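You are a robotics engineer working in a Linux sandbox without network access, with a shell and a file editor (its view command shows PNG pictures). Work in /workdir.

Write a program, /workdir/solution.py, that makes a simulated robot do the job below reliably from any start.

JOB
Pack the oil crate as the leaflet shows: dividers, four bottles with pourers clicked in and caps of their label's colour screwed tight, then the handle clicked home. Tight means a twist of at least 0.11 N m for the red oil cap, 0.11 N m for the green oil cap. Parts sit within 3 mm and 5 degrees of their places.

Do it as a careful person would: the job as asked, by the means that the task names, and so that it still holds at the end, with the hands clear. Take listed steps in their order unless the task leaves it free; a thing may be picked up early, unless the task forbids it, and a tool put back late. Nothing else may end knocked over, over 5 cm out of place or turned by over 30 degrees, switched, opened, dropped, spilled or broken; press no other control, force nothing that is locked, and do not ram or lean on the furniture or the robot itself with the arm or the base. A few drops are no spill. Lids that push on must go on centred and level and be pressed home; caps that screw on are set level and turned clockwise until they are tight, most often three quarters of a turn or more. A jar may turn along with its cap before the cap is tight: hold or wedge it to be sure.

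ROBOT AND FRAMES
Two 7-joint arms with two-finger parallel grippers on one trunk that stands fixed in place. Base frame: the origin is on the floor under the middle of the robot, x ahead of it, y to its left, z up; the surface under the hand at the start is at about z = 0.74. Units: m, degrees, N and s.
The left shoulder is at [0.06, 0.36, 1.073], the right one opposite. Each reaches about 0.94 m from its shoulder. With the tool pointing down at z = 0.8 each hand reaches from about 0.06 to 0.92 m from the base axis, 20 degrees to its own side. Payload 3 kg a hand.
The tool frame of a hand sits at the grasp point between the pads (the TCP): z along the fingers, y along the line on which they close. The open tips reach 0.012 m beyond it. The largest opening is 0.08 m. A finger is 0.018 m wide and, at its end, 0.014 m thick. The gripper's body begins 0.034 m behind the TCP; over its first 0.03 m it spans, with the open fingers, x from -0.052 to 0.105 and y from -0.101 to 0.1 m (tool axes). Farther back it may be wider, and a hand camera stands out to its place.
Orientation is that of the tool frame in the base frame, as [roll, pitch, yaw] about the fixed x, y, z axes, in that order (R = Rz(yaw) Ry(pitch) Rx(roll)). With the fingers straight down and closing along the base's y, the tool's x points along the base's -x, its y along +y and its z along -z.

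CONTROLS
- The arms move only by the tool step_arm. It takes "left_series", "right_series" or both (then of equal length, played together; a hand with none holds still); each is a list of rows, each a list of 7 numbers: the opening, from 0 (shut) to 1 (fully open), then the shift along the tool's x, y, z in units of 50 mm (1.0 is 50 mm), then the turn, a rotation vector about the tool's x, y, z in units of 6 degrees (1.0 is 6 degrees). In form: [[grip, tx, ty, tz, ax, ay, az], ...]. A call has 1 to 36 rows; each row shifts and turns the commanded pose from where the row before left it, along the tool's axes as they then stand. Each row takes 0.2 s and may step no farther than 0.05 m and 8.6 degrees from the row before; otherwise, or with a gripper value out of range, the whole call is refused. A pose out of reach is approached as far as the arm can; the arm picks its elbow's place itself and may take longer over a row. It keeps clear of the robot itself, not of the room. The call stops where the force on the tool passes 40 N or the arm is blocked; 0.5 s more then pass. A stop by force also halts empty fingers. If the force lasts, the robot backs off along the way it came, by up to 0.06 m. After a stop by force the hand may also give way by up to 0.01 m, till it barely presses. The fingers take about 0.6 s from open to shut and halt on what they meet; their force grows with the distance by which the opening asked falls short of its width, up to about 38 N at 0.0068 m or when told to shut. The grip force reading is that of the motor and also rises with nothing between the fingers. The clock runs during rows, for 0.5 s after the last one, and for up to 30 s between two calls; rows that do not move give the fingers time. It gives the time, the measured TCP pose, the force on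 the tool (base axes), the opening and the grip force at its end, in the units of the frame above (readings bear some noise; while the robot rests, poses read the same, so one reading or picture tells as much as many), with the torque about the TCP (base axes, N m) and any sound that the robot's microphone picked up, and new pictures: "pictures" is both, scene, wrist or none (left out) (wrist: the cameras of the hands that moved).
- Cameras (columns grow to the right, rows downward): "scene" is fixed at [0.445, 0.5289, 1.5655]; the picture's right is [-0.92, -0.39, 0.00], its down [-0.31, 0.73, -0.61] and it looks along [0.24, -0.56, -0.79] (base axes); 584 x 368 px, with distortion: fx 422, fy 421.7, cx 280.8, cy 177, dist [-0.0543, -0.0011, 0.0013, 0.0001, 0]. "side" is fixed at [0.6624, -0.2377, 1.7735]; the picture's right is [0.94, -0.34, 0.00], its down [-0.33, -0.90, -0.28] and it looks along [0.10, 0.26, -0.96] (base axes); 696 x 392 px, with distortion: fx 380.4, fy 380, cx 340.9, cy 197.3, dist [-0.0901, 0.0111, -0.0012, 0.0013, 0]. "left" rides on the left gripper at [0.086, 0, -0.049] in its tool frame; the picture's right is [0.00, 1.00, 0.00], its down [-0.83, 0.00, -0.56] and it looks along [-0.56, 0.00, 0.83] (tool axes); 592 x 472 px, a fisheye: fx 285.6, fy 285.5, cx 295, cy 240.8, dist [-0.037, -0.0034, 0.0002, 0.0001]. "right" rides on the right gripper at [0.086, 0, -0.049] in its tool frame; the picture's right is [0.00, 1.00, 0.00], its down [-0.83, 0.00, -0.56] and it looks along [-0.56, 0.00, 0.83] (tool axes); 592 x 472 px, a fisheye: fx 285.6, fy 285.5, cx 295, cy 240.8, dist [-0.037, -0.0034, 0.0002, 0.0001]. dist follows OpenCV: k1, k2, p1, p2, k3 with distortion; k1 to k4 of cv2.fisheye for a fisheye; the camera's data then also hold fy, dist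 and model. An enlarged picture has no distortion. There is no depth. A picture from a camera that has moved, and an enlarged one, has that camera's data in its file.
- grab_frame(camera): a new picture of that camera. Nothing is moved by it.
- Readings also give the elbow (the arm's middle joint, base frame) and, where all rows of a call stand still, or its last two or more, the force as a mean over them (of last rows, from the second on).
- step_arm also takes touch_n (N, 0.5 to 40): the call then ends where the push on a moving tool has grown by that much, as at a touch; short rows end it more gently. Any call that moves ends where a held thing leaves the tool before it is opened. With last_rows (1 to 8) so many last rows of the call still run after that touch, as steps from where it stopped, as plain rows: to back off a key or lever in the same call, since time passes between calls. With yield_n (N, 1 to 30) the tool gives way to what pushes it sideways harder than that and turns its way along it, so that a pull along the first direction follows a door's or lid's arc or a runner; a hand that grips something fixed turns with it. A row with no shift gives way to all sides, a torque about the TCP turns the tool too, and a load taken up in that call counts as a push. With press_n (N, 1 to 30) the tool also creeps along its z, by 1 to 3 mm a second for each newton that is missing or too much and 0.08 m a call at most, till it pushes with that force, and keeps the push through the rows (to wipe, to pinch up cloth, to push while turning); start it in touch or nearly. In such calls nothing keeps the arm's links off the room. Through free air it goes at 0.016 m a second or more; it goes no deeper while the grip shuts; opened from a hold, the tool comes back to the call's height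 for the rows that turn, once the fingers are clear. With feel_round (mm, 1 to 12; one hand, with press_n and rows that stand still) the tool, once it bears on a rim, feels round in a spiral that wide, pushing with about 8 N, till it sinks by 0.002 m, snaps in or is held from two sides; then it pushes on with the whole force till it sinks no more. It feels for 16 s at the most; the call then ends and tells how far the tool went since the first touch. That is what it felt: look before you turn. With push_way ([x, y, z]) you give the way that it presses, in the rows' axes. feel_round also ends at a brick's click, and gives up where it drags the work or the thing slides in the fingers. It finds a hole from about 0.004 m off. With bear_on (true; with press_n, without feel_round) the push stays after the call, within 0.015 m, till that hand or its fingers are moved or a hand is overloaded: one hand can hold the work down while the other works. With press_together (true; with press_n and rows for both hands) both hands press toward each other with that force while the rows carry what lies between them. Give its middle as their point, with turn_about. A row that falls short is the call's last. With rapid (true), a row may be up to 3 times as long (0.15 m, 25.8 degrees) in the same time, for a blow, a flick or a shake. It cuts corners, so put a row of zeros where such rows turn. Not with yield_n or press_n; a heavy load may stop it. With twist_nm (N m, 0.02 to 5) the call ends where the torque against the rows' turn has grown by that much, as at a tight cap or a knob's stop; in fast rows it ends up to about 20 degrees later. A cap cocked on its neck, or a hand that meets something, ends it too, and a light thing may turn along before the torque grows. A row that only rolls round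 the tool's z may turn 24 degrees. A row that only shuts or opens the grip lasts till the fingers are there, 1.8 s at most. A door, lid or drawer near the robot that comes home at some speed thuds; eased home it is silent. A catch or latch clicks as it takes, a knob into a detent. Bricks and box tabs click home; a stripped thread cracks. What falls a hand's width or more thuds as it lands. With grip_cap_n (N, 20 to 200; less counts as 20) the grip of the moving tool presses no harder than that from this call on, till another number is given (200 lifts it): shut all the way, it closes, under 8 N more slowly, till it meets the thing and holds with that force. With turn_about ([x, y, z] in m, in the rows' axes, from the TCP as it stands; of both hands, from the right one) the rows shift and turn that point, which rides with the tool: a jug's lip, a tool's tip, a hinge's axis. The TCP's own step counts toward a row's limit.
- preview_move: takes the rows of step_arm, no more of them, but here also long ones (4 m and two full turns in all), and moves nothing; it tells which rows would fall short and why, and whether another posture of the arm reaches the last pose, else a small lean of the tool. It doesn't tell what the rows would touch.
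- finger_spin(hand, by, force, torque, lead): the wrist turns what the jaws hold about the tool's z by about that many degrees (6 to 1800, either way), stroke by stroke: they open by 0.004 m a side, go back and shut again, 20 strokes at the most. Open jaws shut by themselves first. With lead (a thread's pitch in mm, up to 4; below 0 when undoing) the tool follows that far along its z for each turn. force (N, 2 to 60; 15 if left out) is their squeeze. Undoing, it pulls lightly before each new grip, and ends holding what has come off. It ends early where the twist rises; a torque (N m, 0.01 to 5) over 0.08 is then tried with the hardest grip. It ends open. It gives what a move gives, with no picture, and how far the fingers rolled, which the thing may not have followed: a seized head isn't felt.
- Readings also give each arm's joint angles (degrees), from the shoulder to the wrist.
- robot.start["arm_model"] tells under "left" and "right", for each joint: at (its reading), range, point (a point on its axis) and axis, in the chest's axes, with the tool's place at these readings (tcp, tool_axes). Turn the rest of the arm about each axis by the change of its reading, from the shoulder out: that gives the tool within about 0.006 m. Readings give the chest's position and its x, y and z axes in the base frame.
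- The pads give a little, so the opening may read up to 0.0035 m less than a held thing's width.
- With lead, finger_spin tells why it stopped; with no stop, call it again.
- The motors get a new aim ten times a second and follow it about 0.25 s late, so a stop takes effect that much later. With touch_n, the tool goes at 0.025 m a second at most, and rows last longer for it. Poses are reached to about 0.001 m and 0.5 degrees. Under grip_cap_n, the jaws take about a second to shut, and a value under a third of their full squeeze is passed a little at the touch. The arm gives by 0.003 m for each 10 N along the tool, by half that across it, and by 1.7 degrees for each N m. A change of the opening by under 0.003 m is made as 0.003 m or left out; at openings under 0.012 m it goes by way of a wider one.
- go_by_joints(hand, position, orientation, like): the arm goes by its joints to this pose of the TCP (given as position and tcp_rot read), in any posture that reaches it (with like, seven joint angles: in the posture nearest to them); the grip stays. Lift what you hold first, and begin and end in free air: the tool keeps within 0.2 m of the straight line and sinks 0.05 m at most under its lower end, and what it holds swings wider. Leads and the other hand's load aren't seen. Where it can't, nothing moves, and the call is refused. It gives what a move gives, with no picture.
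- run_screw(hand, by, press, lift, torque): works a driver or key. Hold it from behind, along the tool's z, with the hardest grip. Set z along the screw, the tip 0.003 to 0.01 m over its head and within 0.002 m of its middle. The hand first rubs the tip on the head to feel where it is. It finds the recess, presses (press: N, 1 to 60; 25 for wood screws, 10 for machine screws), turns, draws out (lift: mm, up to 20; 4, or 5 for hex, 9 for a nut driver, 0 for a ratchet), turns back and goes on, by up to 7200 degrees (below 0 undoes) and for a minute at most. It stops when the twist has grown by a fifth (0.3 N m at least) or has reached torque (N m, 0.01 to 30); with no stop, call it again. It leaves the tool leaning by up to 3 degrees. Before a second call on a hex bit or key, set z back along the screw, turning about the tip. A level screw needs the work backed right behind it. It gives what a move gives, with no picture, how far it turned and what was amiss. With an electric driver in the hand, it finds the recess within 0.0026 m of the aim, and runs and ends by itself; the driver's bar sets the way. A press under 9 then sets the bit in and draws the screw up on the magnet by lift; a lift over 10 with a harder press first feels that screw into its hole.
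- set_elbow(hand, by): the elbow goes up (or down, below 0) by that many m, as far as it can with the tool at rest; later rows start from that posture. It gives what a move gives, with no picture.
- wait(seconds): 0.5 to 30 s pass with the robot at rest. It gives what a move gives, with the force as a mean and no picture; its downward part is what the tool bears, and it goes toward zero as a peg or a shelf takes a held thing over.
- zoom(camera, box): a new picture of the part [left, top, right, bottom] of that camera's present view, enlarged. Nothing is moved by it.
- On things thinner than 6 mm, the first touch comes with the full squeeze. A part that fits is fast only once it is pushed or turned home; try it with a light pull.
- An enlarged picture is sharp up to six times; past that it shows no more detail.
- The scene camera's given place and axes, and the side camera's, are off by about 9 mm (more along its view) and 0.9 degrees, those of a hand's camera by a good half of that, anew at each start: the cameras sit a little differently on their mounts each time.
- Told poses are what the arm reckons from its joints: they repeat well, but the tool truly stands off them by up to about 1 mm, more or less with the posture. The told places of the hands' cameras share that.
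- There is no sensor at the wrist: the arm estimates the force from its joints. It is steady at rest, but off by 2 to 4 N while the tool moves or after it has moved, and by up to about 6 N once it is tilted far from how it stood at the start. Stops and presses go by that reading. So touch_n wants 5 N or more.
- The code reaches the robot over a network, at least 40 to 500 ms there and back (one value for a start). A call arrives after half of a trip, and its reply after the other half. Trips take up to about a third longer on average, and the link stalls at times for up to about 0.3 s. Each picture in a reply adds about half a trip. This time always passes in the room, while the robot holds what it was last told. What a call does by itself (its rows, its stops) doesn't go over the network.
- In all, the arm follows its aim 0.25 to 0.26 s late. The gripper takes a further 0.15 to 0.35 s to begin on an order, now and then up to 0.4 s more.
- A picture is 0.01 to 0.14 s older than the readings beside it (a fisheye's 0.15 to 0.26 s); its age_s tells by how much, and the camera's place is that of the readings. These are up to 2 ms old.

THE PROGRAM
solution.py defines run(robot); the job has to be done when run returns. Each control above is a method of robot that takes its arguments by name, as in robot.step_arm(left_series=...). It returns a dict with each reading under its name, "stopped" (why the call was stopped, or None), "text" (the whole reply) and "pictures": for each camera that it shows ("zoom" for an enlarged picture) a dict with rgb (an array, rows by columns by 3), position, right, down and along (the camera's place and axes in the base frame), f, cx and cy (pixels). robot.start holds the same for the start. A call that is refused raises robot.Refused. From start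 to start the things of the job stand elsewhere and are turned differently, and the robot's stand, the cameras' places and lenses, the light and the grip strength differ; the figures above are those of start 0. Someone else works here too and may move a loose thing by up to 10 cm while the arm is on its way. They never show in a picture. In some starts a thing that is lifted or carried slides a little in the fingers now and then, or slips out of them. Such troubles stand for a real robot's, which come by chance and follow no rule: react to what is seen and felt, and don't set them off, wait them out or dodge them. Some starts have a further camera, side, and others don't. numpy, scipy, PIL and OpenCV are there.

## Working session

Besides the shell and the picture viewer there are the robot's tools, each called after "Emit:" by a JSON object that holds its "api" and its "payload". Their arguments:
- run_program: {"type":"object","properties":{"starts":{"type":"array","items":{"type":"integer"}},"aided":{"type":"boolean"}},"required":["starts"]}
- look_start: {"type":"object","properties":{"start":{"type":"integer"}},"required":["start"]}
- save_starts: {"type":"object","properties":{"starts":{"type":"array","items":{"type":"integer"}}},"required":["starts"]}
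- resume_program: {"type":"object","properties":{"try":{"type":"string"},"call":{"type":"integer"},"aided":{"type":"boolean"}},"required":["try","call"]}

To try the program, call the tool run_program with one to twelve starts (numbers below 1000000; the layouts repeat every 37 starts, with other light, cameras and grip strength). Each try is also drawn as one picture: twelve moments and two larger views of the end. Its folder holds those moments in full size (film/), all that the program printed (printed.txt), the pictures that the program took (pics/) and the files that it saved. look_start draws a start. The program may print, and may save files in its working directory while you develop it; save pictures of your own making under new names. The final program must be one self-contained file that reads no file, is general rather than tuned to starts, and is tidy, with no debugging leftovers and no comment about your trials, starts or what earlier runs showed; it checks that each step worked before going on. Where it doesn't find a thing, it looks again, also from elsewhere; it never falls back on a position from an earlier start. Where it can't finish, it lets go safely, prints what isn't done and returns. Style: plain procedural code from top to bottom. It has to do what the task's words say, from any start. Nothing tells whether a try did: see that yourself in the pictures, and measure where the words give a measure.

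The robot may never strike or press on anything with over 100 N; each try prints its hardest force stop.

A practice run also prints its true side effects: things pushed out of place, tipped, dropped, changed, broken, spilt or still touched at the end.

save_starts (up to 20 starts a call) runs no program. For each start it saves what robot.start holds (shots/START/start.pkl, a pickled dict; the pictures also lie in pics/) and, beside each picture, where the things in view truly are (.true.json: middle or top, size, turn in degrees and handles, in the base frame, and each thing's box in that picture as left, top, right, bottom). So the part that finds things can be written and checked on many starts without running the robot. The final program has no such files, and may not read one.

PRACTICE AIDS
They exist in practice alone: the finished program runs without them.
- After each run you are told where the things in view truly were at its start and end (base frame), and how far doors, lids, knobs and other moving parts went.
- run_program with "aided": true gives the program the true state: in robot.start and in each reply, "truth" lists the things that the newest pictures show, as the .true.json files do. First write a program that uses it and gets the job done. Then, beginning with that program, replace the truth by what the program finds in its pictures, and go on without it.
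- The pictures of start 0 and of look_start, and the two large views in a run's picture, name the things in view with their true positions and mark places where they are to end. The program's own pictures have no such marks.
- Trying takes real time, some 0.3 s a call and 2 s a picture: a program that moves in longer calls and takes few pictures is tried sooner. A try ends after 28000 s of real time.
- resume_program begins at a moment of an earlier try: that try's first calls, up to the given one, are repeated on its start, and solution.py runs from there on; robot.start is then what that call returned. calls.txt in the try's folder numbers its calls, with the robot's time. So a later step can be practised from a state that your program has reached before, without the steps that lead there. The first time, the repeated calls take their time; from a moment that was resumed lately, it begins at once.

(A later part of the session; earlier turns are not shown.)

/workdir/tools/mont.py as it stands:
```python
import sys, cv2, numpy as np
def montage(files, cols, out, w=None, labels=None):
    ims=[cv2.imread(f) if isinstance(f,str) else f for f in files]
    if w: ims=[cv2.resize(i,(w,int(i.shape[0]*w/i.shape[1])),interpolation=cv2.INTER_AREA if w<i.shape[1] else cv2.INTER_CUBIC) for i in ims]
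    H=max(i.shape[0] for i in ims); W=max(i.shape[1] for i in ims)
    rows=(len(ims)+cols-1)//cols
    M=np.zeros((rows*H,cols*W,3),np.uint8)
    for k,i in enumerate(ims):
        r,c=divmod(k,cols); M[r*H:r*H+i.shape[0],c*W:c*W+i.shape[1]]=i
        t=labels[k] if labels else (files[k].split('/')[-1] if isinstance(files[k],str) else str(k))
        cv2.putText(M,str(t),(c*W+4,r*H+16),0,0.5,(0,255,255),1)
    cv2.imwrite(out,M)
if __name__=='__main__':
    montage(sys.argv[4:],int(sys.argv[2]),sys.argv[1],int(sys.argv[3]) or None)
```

```bash
cd /workdir && ls && (test -d src_v8 || cp -r src src_v8) && wc -l src/*.py && cat build.py && ls -d runs/* tries/* 2>/dev/null | tail -5
```

```text
build.py
dev
exp1.py
exp2.py
exp3.py
exp4.py
exp5.py
exp6.py
exp7.py
exp8.py
lib0.py
pics
runs
shots
solution.py
src
src_v1
src_v2
src_v3
src_v4
src_v5
src_v6
src_v7
start0
tools
view
   241 src/a_geom.py
    83 src/b_view.py
   254 src/c_fit.py
   317 src/d_find.py
    67 src/e_table.py
   202 src/f_arm.py
   363 src/g_plan.py
   261 src/h_look.py
   580 src/i_job.py
  2368 total
"""build.py [dev] [stop=N] [resume=TRY:CALL] [relook] [extra files...]: concatenates src/*.py (and dev files) into solution.py"""
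import glob,sys,base64
text=''.join(open(f).read() for f in sorted(glob.glob('/workdir/src/[a-z]_*.py')))
for a in sys.argv[1:]:
    if a.startswith('stop='): text+='\nSTOP_STAGE=%s\n'%a[5:]
    if a=='relook': text+='\nRELOOK=True\n'
    if a.startswith('resume='):
        t,n=a[7:].split(':');text+='\nRESUME=(%d,%r)\n'%(int(n),base64.b64encode(open('/workdir/runs/%s/state%04d.pkl'%(t,int(n)),'rb').read()))
if 'dev' in sys.argv: text+='\n\n'+open('/workdir/dev/hook.py').read()
for f in sys.argv[1:]:
    if f.endswith('.py'): text+='\n\n'+open(f).read()
open('/workdir/solution.py','w').write(text)
compile(text,'solution.py','exec');print(len(text.split('\n')),'lines')
runs/058_start128
runs/058_start129
runs/058_start130
runs/058_start131
runs/058_start132
```

```bash
cd /workdir && python build.py && python /tmp/unused.py; cp solution.py src_v8/solution_059.txt; tail -60 solution.py
```

```text
2369 lines
unused globals ['run']
dups set()
unused imports set()
move unused set() undefined {'stride', 'pictures'} shadows set()
    goal, entry = target @ inverse(thing.grip), STANDS[thing.kind][1] - 0.005 if thing.kind in STANDS else 0.002
    make_way_for(hand)
    move(hand, *route(hand, shifted(goal, (entry + 0.03) * UP)))
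    ease_in(hand, goal, entry, 0.002)
    let_go(hand, thing, target)


def free_hands():
    for hand in HANDS:
        if held_by(hand):
            put_back(held_by(hand))
        elif world.opening[hand] == 0:
            set_opening(hand, width_of(hand) + RELEASE_PLAY)


def clear_hands():
    for hand in HANDS:
        send_home(hand)


# ---------------------------------------------------------------- the whole job

MOST_STEPS = 90
MOST_TROUBLES = 10


def begin(robot):
    world.robot, world.reading = robot, dict(robot.start)
    world.aim = {hand: tool_of(hand) for hand in HANDS}
    world.mount = {hand: NOMINAL_MOUNT for hand in HANDS}
    world.wood = {hand: np.zeros(3, np.float32) for hand in HANDS}
    world.opening = {hand: FULL_OPENING for hand in HANDS}
    world.held_width, world.busy = {}, set()
    world.things, world.trays, world.stands, world.crate = [], [], [], None
    world.fixtures, world.tray_drawn, world.failed_picks = NOTHING, False, []
    world.seats = make_seats()


def run(robot):
    begin(robot)
    must_look, troubles = True, 0
    for _ in range(MOST_STEPS):
        if not open_seats() or troubles == MOST_TROUBLES:
            break
        try:
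            if must_look:
                free_hands()
                look_over_table()
            must_look = False
            work_on(open_seats())
        except (Trouble, robot.Refused) as trouble:
            print(f"Trouble: {trouble}.")
            must_look, troubles = True, troubles + 1
    for last_step in (free_hands, free_hands, clear_hands):
        try:
            last_step()
        except (Trouble, robot.Refused) as trouble:
            print(f"Trouble: {trouble}.")
    undone = [seat.kind for seat in world.seats if not seat.done]
    print("Not done: " + ", ".join(undone) + "." if undone else "The crate is packed.")
```

Emit:
{"api": "run_program", "payload": {"starts": [133,134,135,136,137,138,139,140,141,142,143,144]}}

```text
start 133: the program ran to its end; ended at 1016 s after 411 calls; force stops 0; side effects: none; picture: runs/059_start133/film.png
truly, at the start (base frame, m): oil gift crate middle [0.726, -0.12, 0.773], turned -121.0 degrees; slotted divider middle [0.795, 0.135, 0.773], turned -90.0 degrees; slotted divider middle [0.84, 0.135, 0.773], turned -90.0 degrees; sesame oil bottle middle [0.708, 0.208, 0.809], turned 132.0 degrees; sesame oil bottle middle [0.691, -0.435, 0.809], turned -117.0 degrees; perilla oil bottle middle [0.728, 0.094, 0.809], turned -33.0 degrees; perilla oil bottle middle [0.712, -0.347, 0.809], turned 147.0 degrees; oil pourer middle [0.553, 0.206, 0.751], turned -157.0 degrees; red oil cap middle [0.6, 0.048, 0.76], turned -130.0 degrees; oil pourer middle [0.612, -0.383, 0.756], turned -89.0 degrees; red oil cap middle [0.62, -0.29, 0.76], turned -90.0 degrees; oil pourer middle [0.556, 0.13, 0.751], turned -136.0 degrees; green oil cap middle [0.639, 0.199, 0.76], turned -9.0 degrees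; oil pourer middle [0.65, -0.347, 0.756], turned -90.0 degrees; green oil cap middle [0.554, -0.273, 0.755], turned 12.0 degrees; crate handle middle [0.83, -0.375, 0.825], turned -90.0 degrees
truly, at the end (base frame, m): oil gift crate middle [0.634, -0.1, 0.773], turned -135.0 degrees; slotted divider middle [0.634, -0.1, 0.776], turned -135.0 degrees; slotted divider middle [0.634, -0.099, 0.776], turned -45.0 degrees; sesame oil bottle middle [0.597, -0.1, 0.812], turned 45.0 degrees; sesame oil bottle middle [0.635, -0.063, 0.812], turned -135.0 degrees; perilla oil bottle middle [0.633, -0.138, 0.812], turned -135.0 degrees; perilla oil bottle middle [0.672, -0.1, 0.812], turned -134.0 degrees; oil pourer middle [0.635, -0.063, 0.879], turned -114.0 degrees; red oil cap middle [0.597, -0.1, 0.879], turned -129.0 degrees; oil pourer middle [0.672, -0.1, 0.879], turned -60.0 degrees; red oil cap middle [0.635, -0.063, 0.879], turned -73.0 degrees; oil pourer middle [0.633, -0.138, 0.879], turned -135.0 degrees; green oil cap middle [0.672, -0.1, 0.879], turned -56.0 degrees; oil pourer middle [0.597, -0.1, 0.879], turned -87.0 degrees; green oil cap middle [0.633, -0.138, 0.879], turned 12.0 degrees; crate handle middle [0.634, -0.1, 0.856], turned -135.0 degrees
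Trouble: the green bottle slipped out of the left hand.
The crate is packed.

start 134: the program ran to its end; ended at 1153 s after 435 calls; force stops 0; side effects: none; picture: runs/059_start134/film.png
truly, at the start (base frame, m): oil gift crate middle [0.763, -0.025, 0.773], turned -143.0 degrees; slotted divider middle [0.845, 0.235, 0.773], turned -90.0 degrees; slotted divider middle [0.89, 0.235, 0.773], turned -90.0 degrees; sesame oil bottle middle [0.787, 0.324, 0.809], turned -121.0 degrees; sesame oil bottle middle [0.788, -0.314, 0.809], turned 168.0 degrees; perilla oil bottle middle [0.791, 0.211, 0.809], turned 105.0 degrees; perilla oil bottle middle [0.786, -0.189, 0.809], turned -122.0 degrees; oil pourer middle [0.609, 0.097, 0.751], turned -157.0 degrees; red oil cap middle [0.687, 0.157, 0.76], turned 108.0 degrees; oil pourer middle [0.702, -0.335, 0.756], turned -91.0 degrees; red oil cap middle [0.667, -0.172, 0.76], turned -28.0 degrees; oil pourer middle [0.606, 0.16, 0.751], turned 170.0 degrees; green oil cap middle [0.695, 0.339, 0.76], turned -89.0 degrees; oil pourer middle [0.719, -0.246, 0.756], turned 127.0 degrees; green oil cap middle [0.645, -0.322, 0.76], turned -134.0 degrees; crate handle middle [0.88, -0.275, 0.825], turned -90.0 degrees
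truly, at the end (base frame, m): oil gift crate middle [0.69, -0.018, 0.773], turned -141.0 degrees; slotted divider middle [0.691, -0.018, 0.776], turned -141.0 degrees; slotted divider middle [0.691, -0.018, 0.776], turned -51.0 degrees; sesame oil bottle middle [0.695, 0.019, 0.812], turned -141.0 degrees; sesame oil bottle middle [0.652, -0.014, 0.812], turned -141.0 degrees; perilla oil bottle middle [0.686, -0.056, 0.812], turned 39.0 degrees; perilla oil bottle middle [0.728, -0.022, 0.812], turned -140.0 degrees; oil pourer middle [0.652, -0.014, 0.879], turned -146.0 degrees; red oil cap middle [0.695, 0.019, 0.879], turned 102.0 degrees; oil pourer middle [0.686, -0.056, 0.879], turned -81.0 degrees; red oil cap middle [0.652, -0.014, 0.879], turned -19.0 degrees; oil pourer middle [0.695, 0.019, 0.879], turned 134.0 degrees; green oil cap middle [0.686, -0.056, 0.879], turned -94.0 degrees; oil pourer middle [0.728, -0.022, 0.879], turned 141.0 degrees; green oil cap middle [0.728, -0.022, 0.879], turned -140.0 degrees; crate handle middle [0.69, -0.018, 0.856], turned -141.0 degrees
The crate is packed.

start 135: the program ran to its end; ended at 1068 s after 399 calls; force stops 0; side effects: none; picture: runs/059_start135/film.png
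truly, at the start (base frame, m): oil gift crate middle [0.657, -0.026, 0.773], turned 123.0 degrees; slotted divider middle [0.795, 0.235, 0.773], turned -90.0 degrees; slotted divider middle [0.84, 0.235, 0.773], turned -90.0 degrees; sesame oil bottle middle [0.719, 0.322, 0.809], turned 83.0 degrees; sesame oil bottle middle [0.72, -0.325, 0.809], turned -90.0 degrees; perilla oil bottle middle [0.72, 0.185, 0.809], turned -90.0 degrees; perilla oil bottle middle [0.754, -0.187, 0.809], turned -165.0 degrees; oil pourer middle [0.665, 0.348, 0.756], turned 152.0 degrees; red oil cap middle [0.625, 0.129, 0.76], turned 95.0 degrees; oil pourer middle [0.67, -0.329, 0.756], turned 82.0 degrees; red oil cap middle [0.62, -0.19, 0.76], turned -90.0 degrees; oil pourer middle [0.552, 0.146, 0.751], turned 37.0 degrees; green oil cap middle [0.553, 0.283, 0.755], turned -133.0 degrees; oil pourer middle [0.667, -0.23, 0.756], turned -53.0 degrees; green oil cap middle [0.719, -0.372, 0.76], turned -29.0 degrees; crate handle middle [0.83, -0.275, 0.825], turned -90.0 degrees
truly, at the end (base frame, m): oil gift crate middle [0.663, -0.027, 0.773], turned 125.0 degrees; slotted divider middle [0.663, -0.028, 0.776], turned -55.0 degrees; slotted divider middle [0.663, -0.028, 0.776], turned -145.0 degrees; sesame oil bottle middle [0.657, -0.064, 0.812], turned 125.0 degrees; sesame oil bottle middle [0.625, -0.02, 0.812], turned -55.0 degrees; perilla oil bottle middle [0.67, 0.01, 0.812], turned -54.0 degrees; perilla oil bottle middle [0.7, -0.035, 0.812], turned -55.0 degrees; oil pourer middle [0.7, -0.035, 0.879], turned 143.0 degrees; red oil cap middle [0.625, -0.02, 0.879], turned 84.0 degrees; oil pourer middle [0.67, 0.01, 0.879], turned 85.0 degrees; red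 oil cap middle [0.657, -0.064, 0.879], turned -141.0 degrees; oil pourer middle [0.657, -0.064, 0.879], turned 76.0 degrees; green oil cap middle [0.7, -0.035, 0.879], turned -143.0 degrees; oil pourer middle [0.625, -0.02, 0.879], turned -66.0 degrees; green oil cap middle [0.67, 0.01, 0.879], turned -8.0 degrees; crate handle middle [0.663, -0.027, 0.856], turned -55.0 degrees
Trouble: the red bottle slipped out of the right hand.
Trouble: the green bottle slipped out of the right hand.
Trouble: the green bottle slipped out of the right hand.
The crate is packed.

start 136: the program ran to its end; ended at 1004 s after 433 calls; force stops 0; side effects: none; picture: runs/059_start136/film.png
truly, at the start (base frame, m): oil gift crate middle [0.732, -0.048, 0.773], turned -155.0 degrees; slotted divider middle [0.745, 0.185, 0.773], turned -90.0 degrees; slotted divider middle [0.79, 0.185, 0.773], turned -90.0 degrees; sesame oil bottle middle [0.681, 0.257, 0.809], turned 145.0 degrees; sesame oil bottle middle [0.673, -0.375, 0.809], turned 83.0 degrees; perilla oil bottle middle [0.687, 0.166, 0.809], turned 41.0 degrees; perilla oil bottle middle [0.674, -0.262, 0.809], turned 121.0 degrees; oil pourer middle [0.523, 0.017, 0.75], turned -125.0 degrees; red oil cap middle [0.556, 0.159, 0.76], turned -125.0 degrees; oil pourer middle [0.574, -0.337, 0.756], turned -141.0 degrees; red oil cap middle [0.594, -0.26, 0.76], turned 103.0 degrees; oil pourer middle [0.503, 0.112, 0.751], turned 40.0 degrees; green oil cap middle [0.637, 0.332, 0.755], turned -126.0 degrees; oil pourer middle [0.572, -0.103, 0.751], turned 57.0 degrees; green oil cap middle [0.525, -0.356, 0.76], turned 153.0 degrees; crate handle middle [0.764, -0.367, 0.825], turned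 -98.0 degrees
truly, at the end (base frame, m): oil gift crate middle [0.677, -0.035, 0.773], turned -152.0 degrees; slotted divider middle [0.677, -0.035, 0.776], turned -152.0 degrees; slotted divider middle [0.677, -0.035, 0.776], turned -63.0 degrees; sesame oil bottle middle [0.689, 0.001, 0.812], turned -151.0 degrees; sesame oil bottle middle [0.641, -0.022, 0.812], turned 28.0 degrees; perilla oil bottle middle [0.666, -0.07, 0.812], turned 28.0 degrees; perilla oil bottle middle [0.713, -0.046, 0.812], turned -153.0 degrees; oil pourer middle [0.641, -0.022, 0.879], turned 134.0 degrees; red oil cap middle [0.689, 0.001, 0.879], turned -139.0 degrees; oil pourer middle [0.666, -0.07, 0.879], turned -131.0 degrees; red oil cap middle [0.641, -0.022, 0.879], turned 99.0 degrees; oil pourer middle [0.713, -0.046, 0.879], turned 85.0 degrees; green oil cap middle [0.666, -0.07, 0.879], turned -137.0 degrees; oil pourer middle [0.689, 0.001, 0.879], turned 88.0 degrees; green oil cap middle [0.713, -0.046, 0.879], turned 152.0 degrees; crate handle middle [0.677, -0.035, 0.856], turned -153.0 degrees
The crate is packed.

start 137: the program ran to its end; ended at 993 s after 386 calls; force stops 0; side effects: none; picture: runs/059_start137/film.png
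truly, at the start (base frame, m): oil gift crate middle [0.699, -0.125, 0.773], turned -44.0 degrees; slotted divider middle [0.803, 0.136, 0.773], turned -90.0 degrees; slotted divider middle [0.848, 0.136, 0.773], turned -90.0 degrees; sesame oil bottle middle [0.728, 0.186, 0.809], turned -90.0 degrees; sesame oil bottle middle [0.712, -0.439, 0.809], turned -92.0 degrees; perilla oil bottle middle [0.73, 0.071, 0.809], turned 10.0 degrees; perilla oil bottle middle [0.737, -0.31, 0.809], turned -154.0 degrees; oil pourer middle [0.619, 0.151, 0.756], turned -75.0 degrees; red oil cap middle [0.6, 0.054, 0.76], turned 159.0 degrees; oil pourer middle [0.695, -0.381, 0.756], turned 159.0 degrees; red oil cap middle [0.617, -0.301, 0.76], turned -92.0 degrees; oil pourer middle [0.551, 0.14, 0.751], turned -72.0 degrees; green oil cap middle [0.625, 0.238, 0.76], turned 146.0 degrees; oil pourer middle [0.644, -0.359, 0.756], turned -92.0 degrees; green oil cap middle [0.594, -0.453, 0.76], turned -113.0 degrees; crate handle middle [0.823, -0.393, 0.825], turned -92.0 degrees
truly, at the end (base frame, m): oil gift crate middle [0.637, -0.097, 0.773], turned -40.0 degrees; slotted divider middle [0.637, -0.097, 0.776], turned -40.0 degrees; slotted divider middle [0.637, -0.097, 0.776], turned -130.0 degrees; sesame oil bottle middle [0.599, -0.099, 0.812], turned -40.0 degrees; sesame oil bottle middle [0.641, -0.134, 0.812], turned -39.0 degrees; perilla oil bottle middle [0.675, -0.094, 0.812], turned -40.0 degrees; perilla oil bottle middle [0.634, -0.058, 0.812], turned -40.0 degrees; oil pourer middle [0.599, -0.099, 0.879], turned -55.0 degrees; red oil cap middle [0.599, -0.099, 0.879], turned -166.0 degrees; oil pourer middle [0.641, -0.134, 0.879], turned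 168.0 degrees; red oil cap middle [0.641, -0.134, 0.879], turned -115.0 degrees; oil pourer middle [0.675, -0.094, 0.879], turned -53.0 degrees; green oil cap middle [0.634, -0.058, 0.879], turned 136.0 degrees; oil pourer middle [0.634, -0.058, 0.879], turned -86.0 degrees; green oil cap middle [0.675, -0.094, 0.879], turned -109.0 degrees; crate handle middle [0.637, -0.097, 0.856], turned -40.0 degrees
The crate is packed.

start 138: the program ran to its end; ended at 1055 s after 409 calls; force stops 0; side effects: none; picture: runs/059_start138/film.png
truly, at the start (base frame, m): oil gift crate middle [0.666, -0.093, 0.773], turned -179.0 degrees; slotted divider middle [0.695, 0.185, 0.773], turned -90.0 degrees; slotted divider middle [0.74, 0.185, 0.773], turned -90.0 degrees; sesame oil bottle middle [0.644, 0.264, 0.809], turned -151.0 degrees; sesame oil bottle middle [0.632, -0.385, 0.809], turned 72.0 degrees; perilla oil bottle middle [0.641, 0.095, 0.809], turned -132.0 degrees; perilla oil bottle middle [0.617, -0.259, 0.809], turned -124.0 degrees; oil pourer middle [0.637, 0.348, 0.75], turned -1.0 degrees; red oil cap middle [0.498, 0.149, 0.76], turned -138.0 degrees; oil pourer middle [0.51, -0.353, 0.756], turned -3.0 degrees; red oil cap middle [0.514, -0.1, 0.755], turned -106.0 degrees; oil pourer middle [0.547, 0.095, 0.756], turned -116.0 degrees; green oil cap middle [0.576, 0.244, 0.76], turned 175.0 degrees; oil pourer middle [0.553, -0.286, 0.756], turned 115.0 degrees; green oil cap middle [0.49, -0.443, 0.76], turned 115.0 degrees; crate handle middle [0.725, -0.358, 0.825], turned -95.0 degrees
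truly, at the end (base frame, m): oil gift crate middle [0.653, -0.062, 0.773], turned -180.0 degrees; slotted divider middle [0.654, -0.062, 0.776], turned 0.0 degrees; slotted divider middle [0.654, -0.062, 0.776], turned -90.0 degrees; sesame oil bottle middle [0.68, -0.035, 0.812], turned -179.0 degrees; sesame oil bottle middle [0.627, -0.035, 0.812], turned 179.0 degrees; perilla oil bottle middle [0.627, -0.088, 0.812], turned -178.0 degrees; perilla oil bottle middle [0.68, -0.089, 0.812], turned 180.0 degrees; red oil cap middle [0.68, -0.035, 0.879], turned 179.0 degrees; oil pourer middle [0.68, -0.089, 0.879], turned 27.0 degrees; red oil cap middle [0.627, -0.035, 0.879], turned -43.0 degrees; oil pourer middle [0.68, -0.035, 0.879], turned -118.0 degrees; green oil cap middle [0.68, -0.089, 0.879], turned 177.0 degrees; oil pourer middle [0.627, -0.088, 0.879], turned 112.0 degrees; green oil cap middle [0.627, -0.088, 0.879], turned 173.0 degrees; crate handle middle [0.653, -0.062, 0.856], turned -180.0 degrees; handle tray middle [0.621, -0.348, 0.752], turned -95.0 degrees
Trouble: the pourer isn't where it was.
The crate is packed.

start 139: the program ran to its end; ended at 1114 s after 417 calls; force stops 0; side effects: none; picture: runs/059_start139/film.png
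truly, at the start (base frame, m): oil gift crate middle [0.783, -0.089, 0.773], turned 87.0 degrees; slotted divider middle [0.845, 0.185, 0.773], turned -90.0 degrees; slotted divider middle [0.89, 0.185, 0.773], turned -90.0 degrees; sesame oil bottle middle [0.766, 0.218, 0.809], turned -9.0 degrees; sesame oil bottle middle [0.8, -0.379, 0.809], turned -171.0 degrees; perilla oil bottle middle [0.766, 0.09, 0.809], turned -85.0 degrees; perilla oil bottle middle [0.744, -0.261, 0.809], turned -12.0 degrees; oil pourer middle [0.639, 0.25, 0.756], turned -68.0 degrees; red oil cap middle [0.693, 0.076, 0.76], turned 97.0 degrees; oil pourer middle [0.685, -0.269, 0.756], turned -170.0 degrees; red oil cap middle [0.672, -0.113, 0.755], turned -169.0 degrees; oil pourer middle [0.701, 0.143, 0.756], turned -6.0 degrees; green oil cap middle [0.698, 0.263, 0.76], turned -69.0 degrees; oil pourer middle [0.668, -0.175, 0.751], turned 154.0 degrees; green oil cap middle [0.701, -0.436, 0.76], turned -3.0 degrees; crate handle middle [0.882, -0.355, 0.825], turned -92.0 degrees
truly, at the end (base frame, m): oil gift crate middle [0.672, -0.035, 0.773], turned 71.0 degrees; slotted divider middle [0.672, -0.035, 0.776], turned -109.0 degrees; slotted divider middle [0.673, -0.035, 0.776], turned -19.0 degrees; sesame oil bottle middle [0.656, -0.001, 0.812], turned -109.0 degrees; sesame oil bottle middle [0.638, -0.051, 0.812], turned -109.0 degrees; perilla oil bottle middle [0.688, -0.07, 0.812], turned -109.0 degrees; perilla oil bottle middle [0.706, -0.019, 0.812], turned 71.0 degrees; oil pourer middle [0.638, -0.051, 0.879], turned -53.0 degrees; red oil cap middle [0.638, -0.051, 0.879], turned -177.0 degrees; oil pourer middle [0.656, -0.001, 0.879], turned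 -176.0 degrees; red oil cap middle [0.656, -0.001, 0.879], turned -98.0 degrees; oil pourer middle [0.688, -0.07, 0.879], turned 7.0 degrees; green oil cap middle [0.706, -0.019, 0.879], turned -57.0 degrees; oil pourer middle [0.706, -0.019, 0.879], turned 151.0 degrees; green oil cap middle [0.688, -0.07, 0.879], turned 22.0 degrees; crate handle middle [0.672, -0.035, 0.856], turned -109.0 degrees
The crate is packed.

start 140: the program ran to its end; ended at 1298 s after 526 calls; force stops 0; side effects: none; picture: runs/059_start140/film.png
truly, at the start (base frame, m): oil gift crate middle [0.793, -0.095, 0.773], turned -92.0 degrees; slotted divider middle [0.845, 0.135, 0.773], turned -90.0 degrees; slotted divider middle [0.89, 0.135, 0.773], turned -90.0 degrees; sesame oil bottle middle [0.754, 0.172, 0.809], turned -12.0 degrees; sesame oil bottle middle [0.794, -0.42, 0.809], turned -79.0 degrees; perilla oil bottle middle [0.757, 0.057, 0.809], turned 39.0 degrees; perilla oil bottle middle [0.799, -0.306, 0.809], turned -179.0 degrees; oil pourer middle [0.791, 0.282, 0.751], turned 132.0 degrees; red oil cap middle [0.603, 0.075, 0.755], turned 65.0 degrees; oil pourer middle [0.695, -0.416, 0.756], turned -78.0 degrees; red oil cap middle [0.66, -0.183, 0.755], turned 41.0 degrees; oil pourer middle [0.637, 0.139, 0.756], turned 99.0 degrees; green oil cap middle [0.604, 0.272, 0.755], turned -124.0 degrees; oil pourer middle [0.668, -0.32, 0.756], turned -171.0 degrees; green oil cap middle [0.64, -0.375, 0.76], turned 166.0 degrees; crate handle middle [0.87, -0.359, 0.825], turned -91.0 degrees
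truly, at the end (base frame, m): oil gift crate middle [0.642, -0.09, 0.773], turned -85.0 degrees; slotted divider middle [0.642, -0.09, 0.776], turned -85.0 degrees; slotted divider middle [0.642, -0.09, 0.776], turned 5.0 degrees; sesame oil bottle middle [0.617, -0.118, 0.812], turned -85.0 degrees; sesame oil bottle middle [0.613, -0.066, 0.812], turned -85.0 degrees; perilla oil bottle middle [0.666, -0.062, 0.812], turned 95.0 degrees; perilla oil bottle middle [0.67, -0.114, 0.812], turned -85.0 degrees; oil pourer middle [0.666, -0.062, 0.879], turned 167.0 degrees; red oil cap middle [0.617, -0.118, 0.879], turned 38.0 degrees; oil pourer middle [0.613, -0.066, 0.879], turned -73.0 degrees; red oil cap middle [0.613, -0.066, 0.879], turned 1.0 degrees; oil pourer middle [0.617, -0.118, 0.879], turned 99.0 degrees; green oil cap middle [0.666, -0.062, 0.879], turned 101.0 degrees; oil pourer middle [0.67, -0.114, 0.879], turned -150.0 degrees; green oil cap middle [0.67, -0.114, 0.879], turned -145.0 degrees; crate handle middle [0.642, -0.09, 0.856], turned -85.0 degrees
Trouble: the crate isn't where it was.
Trouble: the green cap slipped out of the left hand.
The crate is packed.

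start 141: the program ran to its end; ended at 1128 s after 438 calls; force stops 0; side effects: none; picture: runs/059_start141/film.png
truly, at the start (base frame, m): oil gift crate middle [0.749, -0.041, 0.773], turned 123.0 degrees; slotted divider middle [0.849, 0.213, 0.773], turned -91.0 degrees; slotted divider middle [0.894, 0.212, 0.773], turned -91.0 degrees; sesame oil bottle middle [0.757, 0.309, 0.809], turned 20.0 degrees; sesame oil bottle middle [0.77, -0.325, 0.809], turned -90.0 degrees; perilla oil bottle middle [0.742, 0.221, 0.809], turned 10.0 degrees; perilla oil bottle middle [0.783, -0.241, 0.809], turned 27.0 degrees; oil pourer middle [0.606, 0.092, 0.751], turned 119.0 degrees; red oil cap middle [0.699, 0.148, 0.76], turned 18.0 degrees; oil pourer middle [0.677, -0.301, 0.756], turned -155.0 degrees; red oil cap middle [0.67, -0.19, 0.76], turned -90.0 degrees; oil pourer middle [0.673, 0.215, 0.756], turned -126.0 degrees; green oil cap middle [0.665, 0.283, 0.76], turned -48.0 degrees; oil pourer middle [0.666, -0.249, 0.756], turned 42.0 degrees; green oil cap middle [0.598, -0.384, 0.755], turned 177.0 degrees; crate handle middle [0.88, -0.275, 0.825], turned -90.0 degrees
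truly, at the end (base frame, m): oil gift crate middle [0.673, -0.04, 0.773], turned 122.0 degrees; slotted divider middle [0.673, -0.039, 0.776], turned -58.0 degrees; slotted divider middle [0.673, -0.039, 0.776], turned -148.0 degrees; sesame oil bottle middle [0.636, -0.03, 0.812], turned -58.0 degrees; sesame oil bottle middle [0.664, -0.076, 0.812], turned -57.0 degrees; perilla oil bottle middle [0.71, -0.049, 0.812], turned -58.0 degrees; perilla oil bottle middle [0.681, -0.003, 0.812], turned 122.0 degrees; oil pourer middle [0.636, -0.03, 0.879], turned 150.0 degrees; red oil cap middle [0.636, -0.03, 0.879], turned 49.0 degrees; oil pourer middle [0.664, -0.076, 0.879], turned -150.0 degrees; red oil cap middle [0.664, -0.076, 0.879], turned -87.0 degrees; oil pourer middle [0.681, -0.003, 0.879], turned -161.0 degrees; green oil cap middle [0.681, -0.003, 0.879], turned -64.0 degrees; oil pourer middle [0.71, -0.048, 0.879], turned 89.0 degrees; green oil cap middle [0.71, -0.048, 0.879], turned -121.0 degrees; crate handle middle [0.673, -0.04, 0.856], turned -58.0 degrees
The crate is packed.

start 142: the program ran to its end; ended at 1060 s after 405 calls; force stops 0; side effects: none; picture: runs/059_start142/film.png
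truly, at the start (base frame, m): oil gift crate middle [0.804, -0.139, 0.773], turned -129.0 degrees; slotted divider middle [0.845, 0.135, 0.773], turned -90.0 degrees; slotted divider middle [0.89, 0.135, 0.773], turned -90.0 degrees; sesame oil bottle middle [0.81, 0.23, 0.809], turned -95.0 degrees; sesame oil bottle middle [0.77, -0.433, 0.809], turned 97.0 degrees; perilla oil bottle middle [0.79, 0.042, 0.809], turned -132.0 degrees; perilla oil bottle middle [0.759, -0.356, 0.809], turned -95.0 degrees; oil pourer middle [0.717, 0.2, 0.756], turned 49.0 degrees; red oil cap middle [0.641, 0.139, 0.76], turned -6.0 degrees; oil pourer middle [0.683, -0.428, 0.756], turned -95.0 degrees; red oil cap middle [0.668, -0.229, 0.755], turned 148.0 degrees; oil pourer middle [0.678, 0.055, 0.756], turned -37.0 degrees; green oil cap middle [0.648, 0.244, 0.76], turned 71.0 degrees; oil pourer middle [0.665, -0.361, 0.756], turned 141.0 degrees; green oil cap middle [0.703, -0.504, 0.76], turned 122.0 degrees; crate handle middle [0.865, -0.415, 0.825], turned -95.0 degrees
truly, at the end (base frame, m): oil gift crate middle [0.648, -0.082, 0.773], turned -96.0 degrees; slotted divider middle [0.648, -0.083, 0.776], turned -96.0 degrees; slotted divider middle [0.648, -0.083, 0.776], turned -6.0 degrees; sesame oil bottle middle [0.626, -0.053, 0.812], turned -96.0 degrees; sesame oil bottle middle [0.618, -0.106, 0.812], turned -96.0 degrees; perilla oil bottle middle [0.672, -0.111, 0.812], turned -96.0 degrees; perilla oil bottle middle [0.678, -0.059, 0.812], turned -96.0 degrees; oil pourer middle [0.678, -0.059, 0.879], turned 59.0 degrees; red oil cap middle [0.618, -0.106, 0.879], turned 43.0 degrees; oil pourer middle [0.672, -0.111, 0.879], turned -86.0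 degrees; red oil cap middle [0.626, -0.053, 0.879], turned 137.0 degrees; oil pourer middle [0.626, -0.053, 0.879], turned -15.0 degrees; green oil cap middle [0.678, -0.059, 0.879], turned 36.0 degrees; oil pourer middle [0.618, -0.106, 0.879], turned 148.0 degrees; green oil cap middle [0.672, -0.111, 0.879], turned 160.0 degrees; crate handle middle [0.648, -0.082, 0.856], turned -96.0 degrees
Trouble: the red cap isn't where it was.
The crate is packed.

start 143: the program ran to its end; ended at 903 s after 378 calls; force stops 0; side effects: none; picture: runs/059_start143/film.png
truly, at the start (base frame, m): oil gift crate middle [0.687, 0.012, 0.773], turned 173.0 degrees; slotted divider middle [0.695, 0.285, 0.773], turned -90.0 degrees; slotted divider middle [0.74, 0.285, 0.773], turned -90.0 degrees; sesame oil bottle middle [0.638, 0.33, 0.809], turned 178.0 degrees; sesame oil bottle middle [0.519, -0.031, 0.804], turned 43.0 degrees; perilla oil bottle middle [0.62, 0.235, 0.809], turned -90.0 degrees; perilla oil bottle middle [0.662, -0.168, 0.809], turned -13.0 degrees; oil pourer middle [0.588, 0.431, 0.751], turned -16.0 degrees; red oil cap middle [0.493, 0.285, 0.76], turned -149.0 degrees; oil pourer middle [0.523, -0.253, 0.756], turned -171.0 degrees; red oil cap middle [0.52, -0.14, 0.76], turned -90.0 degrees; oil pourer middle [0.565, 0.209, 0.756], turned 105.0 degrees; green oil cap middle [0.52, 0.37, 0.76], turned -90.0 degrees; oil pourer middle [0.563, -0.248, 0.756], turned -16.0 degrees; green oil cap middle [0.535, -0.329, 0.76], turned 136.0 degrees; crate handle middle [0.73, -0.225, 0.825], turned -90.0 degrees
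truly, at the end (base frame, m): oil gift crate middle [0.692, 0.012, 0.773], turned 171.0 degrees; slotted divider middle [0.692, 0.012, 0.776], turned -9.0 degrees; slotted divider middle [0.692, 0.012, 0.776], turned -99.0 degrees; sesame oil bottle middle [0.714, -0.019, 0.812], turned 171.0 degrees; sesame oil bottle middle [0.662, -0.01, 0.812], turned -9.0 degrees; perilla oil bottle middle [0.671, 0.044, 0.812], turned 171.0 degrees; perilla oil bottle middle [0.722, 0.033, 0.812], turned -9.0 degrees; oil pourer middle [0.722, 0.033, 0.879], turned 4.0 degrees; red oil cap middle [0.714, -0.019, 0.879], turned -112.0 degrees; oil pourer middle [0.662, -0.01, 0.879], turned -163.0 degrees; red oil cap middle [0.662, -0.01, 0.879], turned -68.0 degrees; green oil cap middle [0.671, 0.044, 0.879], turned -99.0 degrees; oil pourer middle [0.714, -0.019, 0.879], turned -11.0 degrees; green oil cap middle [0.722, 0.033, 0.879], turned 81.0 degrees; crate handle middle [0.692, 0.012, 0.856], turned 171.0 degrees; divider tray middle [0.625, 0.285, 0.748], turned -90.0 degrees
The crate is packed.

start 144: the program ran to its end; ended at 955 s after 355 calls; force stops 0; side effects: none; picture: runs/059_start144/film.png
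truly, at the start (base frame, m): oil gift crate middle [0.637, -0.005, 0.773], turned 89.0 degrees; slotted divider middle [0.698, 0.291, 0.773], turned -92.0 degrees; slotted divider middle [0.743, 0.289, 0.773], turned -92.0 degrees; sesame oil bottle middle [0.646, 0.344, 0.809], turned 145.0 degrees; sesame oil bottle middle [0.62, -0.275, 0.809], turned -90.0 degrees; perilla oil bottle middle [0.619, 0.206, 0.809], turned 157.0 degrees; perilla oil bottle middle [0.596, -0.164, 0.809], turned 35.0 degrees; oil pourer middle [0.49, 0.138, 0.751], turned -166.0 degrees; red oil cap middle [0.504, 0.198, 0.76], turned 159.0 degrees; oil pourer middle [0.565, -0.281, 0.756], turned -60.0 degrees; red oil cap middle [0.52, -0.14, 0.76], turned -90.0 degrees; oil pourer middle [0.498, 0.257, 0.756], turned -165.0 degrees; green oil cap middle [0.548, 0.403, 0.76], turned -105.0 degrees; oil pourer middle [0.538, -0.189, 0.756], turned 6.0 degrees; green oil cap middle [0.498, -0.372, 0.755], turned 146.0 degrees; crate handle middle [0.73, -0.225, 0.825], turned -90.0 degrees
truly, at the end (base frame, m): oil gift crate middle [0.641, -0.005, 0.773], turned 89.0 degrees; slotted divider middle [0.641, -0.005, 0.776], turned -91.0 degrees; slotted divider middle [0.641, -0.005, 0.776], turned -1.0 degrees; sesame oil bottle middle [0.614, -0.031, 0.812], turned 89.0 degrees; sesame oil bottle middle [0.615, 0.023, 0.812], turned -91.0 degrees; perilla oil bottle middle [0.666, -0.032, 0.812], turned 89.0 degrees; perilla oil bottle middle [0.668, 0.021, 0.812], turned 90.0 degrees; oil pourer middle [0.616, 0.023, 0.879], turned -169.0 degrees; red oil cap middle [0.616, 0.023, 0.879], turned 156.0 degrees; oil pourer middle [0.668, 0.021, 0.879], turned -62.0 degrees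; red oil cap middle [0.613, -0.031, 0.879], turned -116.0 degrees; oil pourer middle [0.666, -0.032, 0.879], turned -164.0 degrees; green oil cap middle [0.666, -0.032, 0.879], turned -134.0 degrees; oil pourer middle [0.613, -0.031, 0.879], turned 8.0 degrees; green oil cap middle [0.668, 0.021, 0.879], turned 99.0 degrees; crate handle middle [0.641, -0.005, 0.856], turned -91.0 degrees
The crate is packed.
```

```bash
cd /workdir && ls runs/059_start138 runs/059_start138/film | head -40; ls runs/059_start138/pics | tail -8; grep -n -i "click" runs/059_start138/calls.txt | head -20; head -5 runs/059_start138/calls.txt
```

```text
runs/059_start138:
calls.txt
film
film.png
pics
printed.txt
solution.py

runs/059_start138/film:
00_0s.png
01_44s.png
02_91s.png
03_117s.png
04_150s.png
05_212s.png
06_264s.png
07_366s.png
08_460s.png
09_610s.png
10_977s.png
11_1055s.png
443_right.json
443_right.png
444_zoom.json
444_zoom.png
455_right.json
455_right.png
456_zoom.json
456_zoom.png
1 1.3 s step_arm
2 2.2 s step_arm
3 5.2 s step_arm
4 8.8 s step_arm
5 11.1 s step_arm
```

View /workdir/runs/059_start138/film.png

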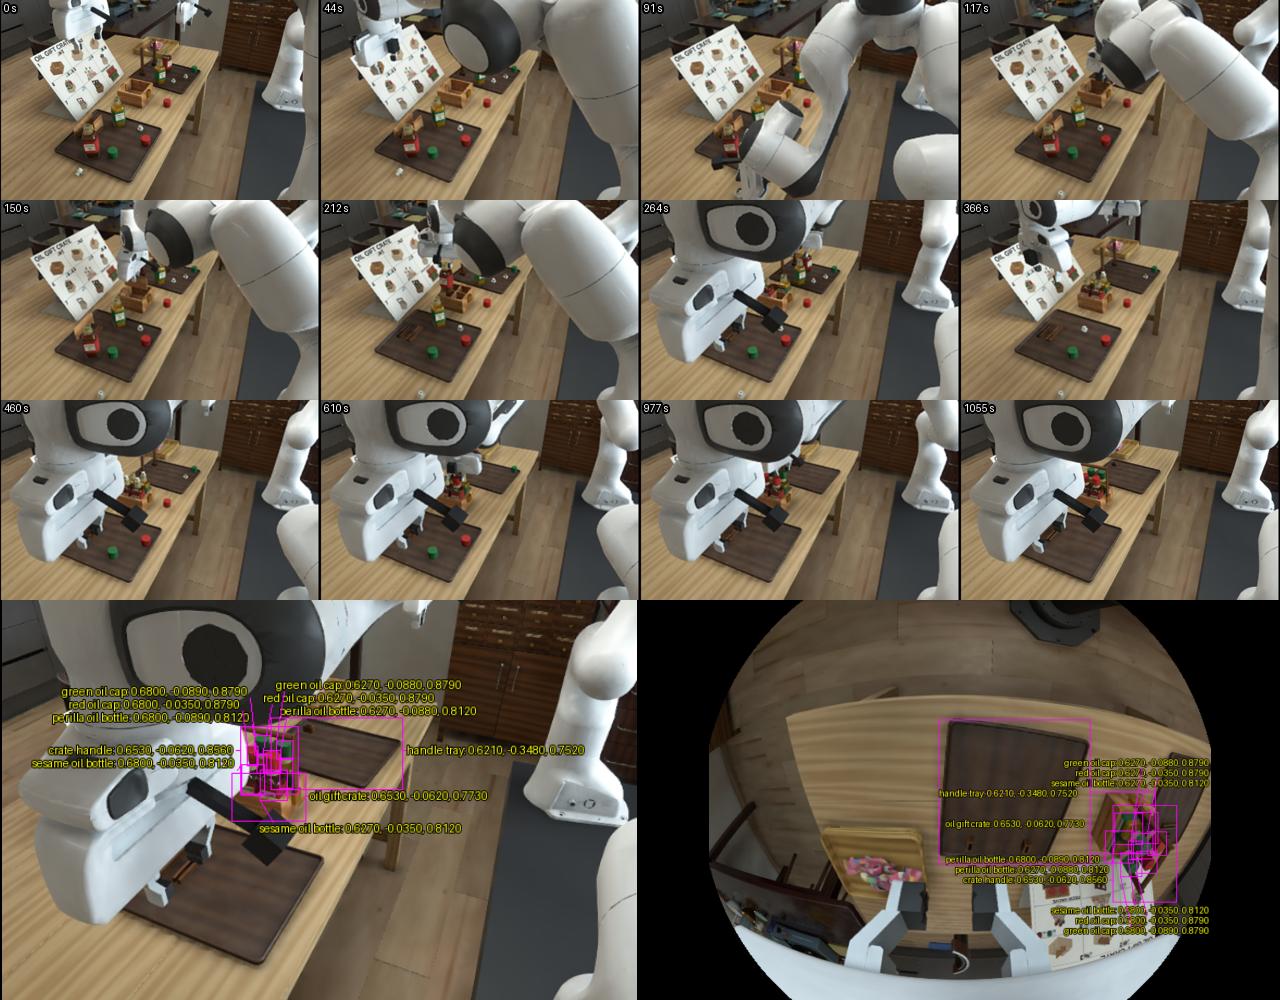

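```bash
cd /workdir && for s in 138 143; do echo $s; ls runs/059_start$s/pics/*.png | xargs -n1 basename | tr '\n' ' '; echo; grep -n -E "finger_spin" runs/059_start$s/calls.txt | head -3; done
```

```text
138
000_left.png 000_right.png 000_scene.png 000_side.png 003_left.png 003_right.png 005_left.png 005_right.png 006_left.png 006_right.png 008_left.png 008_right.png 009_left.png 009_right.png 013_left.png 014_left.png 017_left.png 019_zoom.png 025_left.png 030_left.png 032_left.png 034_left.png 036_zoom.png 043_left.png 048_left.png 050_left.png 051_left.png 057_left.png 062_left.png 063_left.png 072_left.png 073_left.png 083_left.png 084_left.png 085_left.png 093_left.png 095_left.png 104_left.png 105_left.png 106_left.png 112_left.png 113_left.png 115_zoom.png 124_left.png 125_zoom.png 126_left.png 132_left.png 134_left.png 135_zoom.png 144_left.png 145_zoom.png 148_right.png 156_right.png 157_right.png 158_zoom.png 167_right.png 168_zoom.png 169_right.png 175_right.png 176_right.png 177_zoom.png 186_right.png 187_zoom.png 188_right.png 189_zoom.png 195_right.png 196_right.png 197_zoom.png 210_right.png 211_zoom.png 212_right.png 213_zoom.png 216_left.png 216_right.png 218_left.png 218_right.png 219_left.png 219_right.png 220_left.png 220_right.png 221_left.png 221_right.png 225_left.png 226_zoom.png 231_left.png 232_left.png 233_zoom.png 244_left.png 245_zoom.png 246_left.png 247_zoom.png 253_left.png 254_left.png 255_zoom.png 267_left.png 268_zoom.png 271_right.png 272_zoom.png 277_right.png 278_right.png 279_zoom.png 290_right.png 291_zoom.png 292_right.png 293_zoom.png 298_right.png 299_right.png 300_zoom.png 322_right.png 323_zoom.png 325_left.png 326_zoom.png 331_left.png 332_left.png 333_zoom.png 355_left.png 356_zoom.png 357_left.png 358_zoom.png 364_left.png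 365_left.png 366_zoom.png 401_left.png 402_zoom.png 404_right.png 405_zoom.png 411_right.png 412_right.png 413_zoom.png 435_right.png 436_zoom.png 437_right.png 442_right.png 443_right.png 444_zoom.png 455_right.png 456_zoom.png 
265:265 578.4 s finger_spin
296:296 709.0 s finger_spin
325:325 827.8 s finger_spin
143
000_left.png 000_right.png 000_scene.png 000_side.png 003_left.png 003_right.png 005_left.png 005_right.png 006_left.png 006_right.png 008_left.png 008_right.png 009_left.png 009_right.png 014_left.png 022_left.png 023_zoom.png 029_left.png 030_left.png 036_left.png 038_left.png 048_left.png 049_left.png 051_left.png 058_left.png 060_left.png 071_left.png 072_left.png 073_left.png 079_left.png 081_left.png 082_zoom.png 091_left.png 092_zoom.png 093_left.png 099_left.png 101_left.png 102_zoom.png 111_left.png 112_zoom.png 113_left.png 120_left.png 121_left.png 122_zoom.png 131_left.png 132_zoom.png 135_right.png 141_right.png 143_right.png 144_zoom.png 153_right.png 154_zoom.png 155_right.png 156_zoom.png 161_right.png 163_right.png 164_zoom.png 176_right.png 177_zoom.png 178_right.png 179_zoom.png 187_right.png 188_right.png 189_zoom.png 200_right.png 201_zoom.png 202_right.png 203_zoom.png 212_right.png 213_right.png 214_zoom.png 226_right.png 227_zoom.png 229_left.png 230_zoom.png 237_left.png 238_left.png 239_zoom.png 251_left.png 252_zoom.png 253_left.png 254_zoom.png 259_left.png 260_left.png 261_zoom.png 283_left.png 284_zoom.png 285_left.png 286_zoom.png 292_left.png 293_left.png 294_zoom.png 302_left.png 303_zoom.png 308_left.png 309_zoom.png 313_left.png 314_zoom.png 334_left.png 335_zoom.png 336_left.png 338_zoom.png 344_left.png 345_left.png 346_zoom.png 366_left.png 367_zoom.png 369_right.png 371_zoom.png 377_right.png 378_right.png 379_zoom.png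 400_right.png 401_zoom.png 402_right.png 407_right.png 409_right.png 410_zoom.png 420_right.png 421_zoom.png 
230:230 452.8 s finger_spin
279:279 594.9 s finger_spin
309:309 710.0 s finger_spin
```

```bash
cd /workdir && python tools/mont.py view/chk059.png 4 400 runs/059_start138/pics/{211,245,268,291}_zoom.png runs/059_start143/pics/{154,177,201,227}_zoom.png
```

```text
(no output)
```

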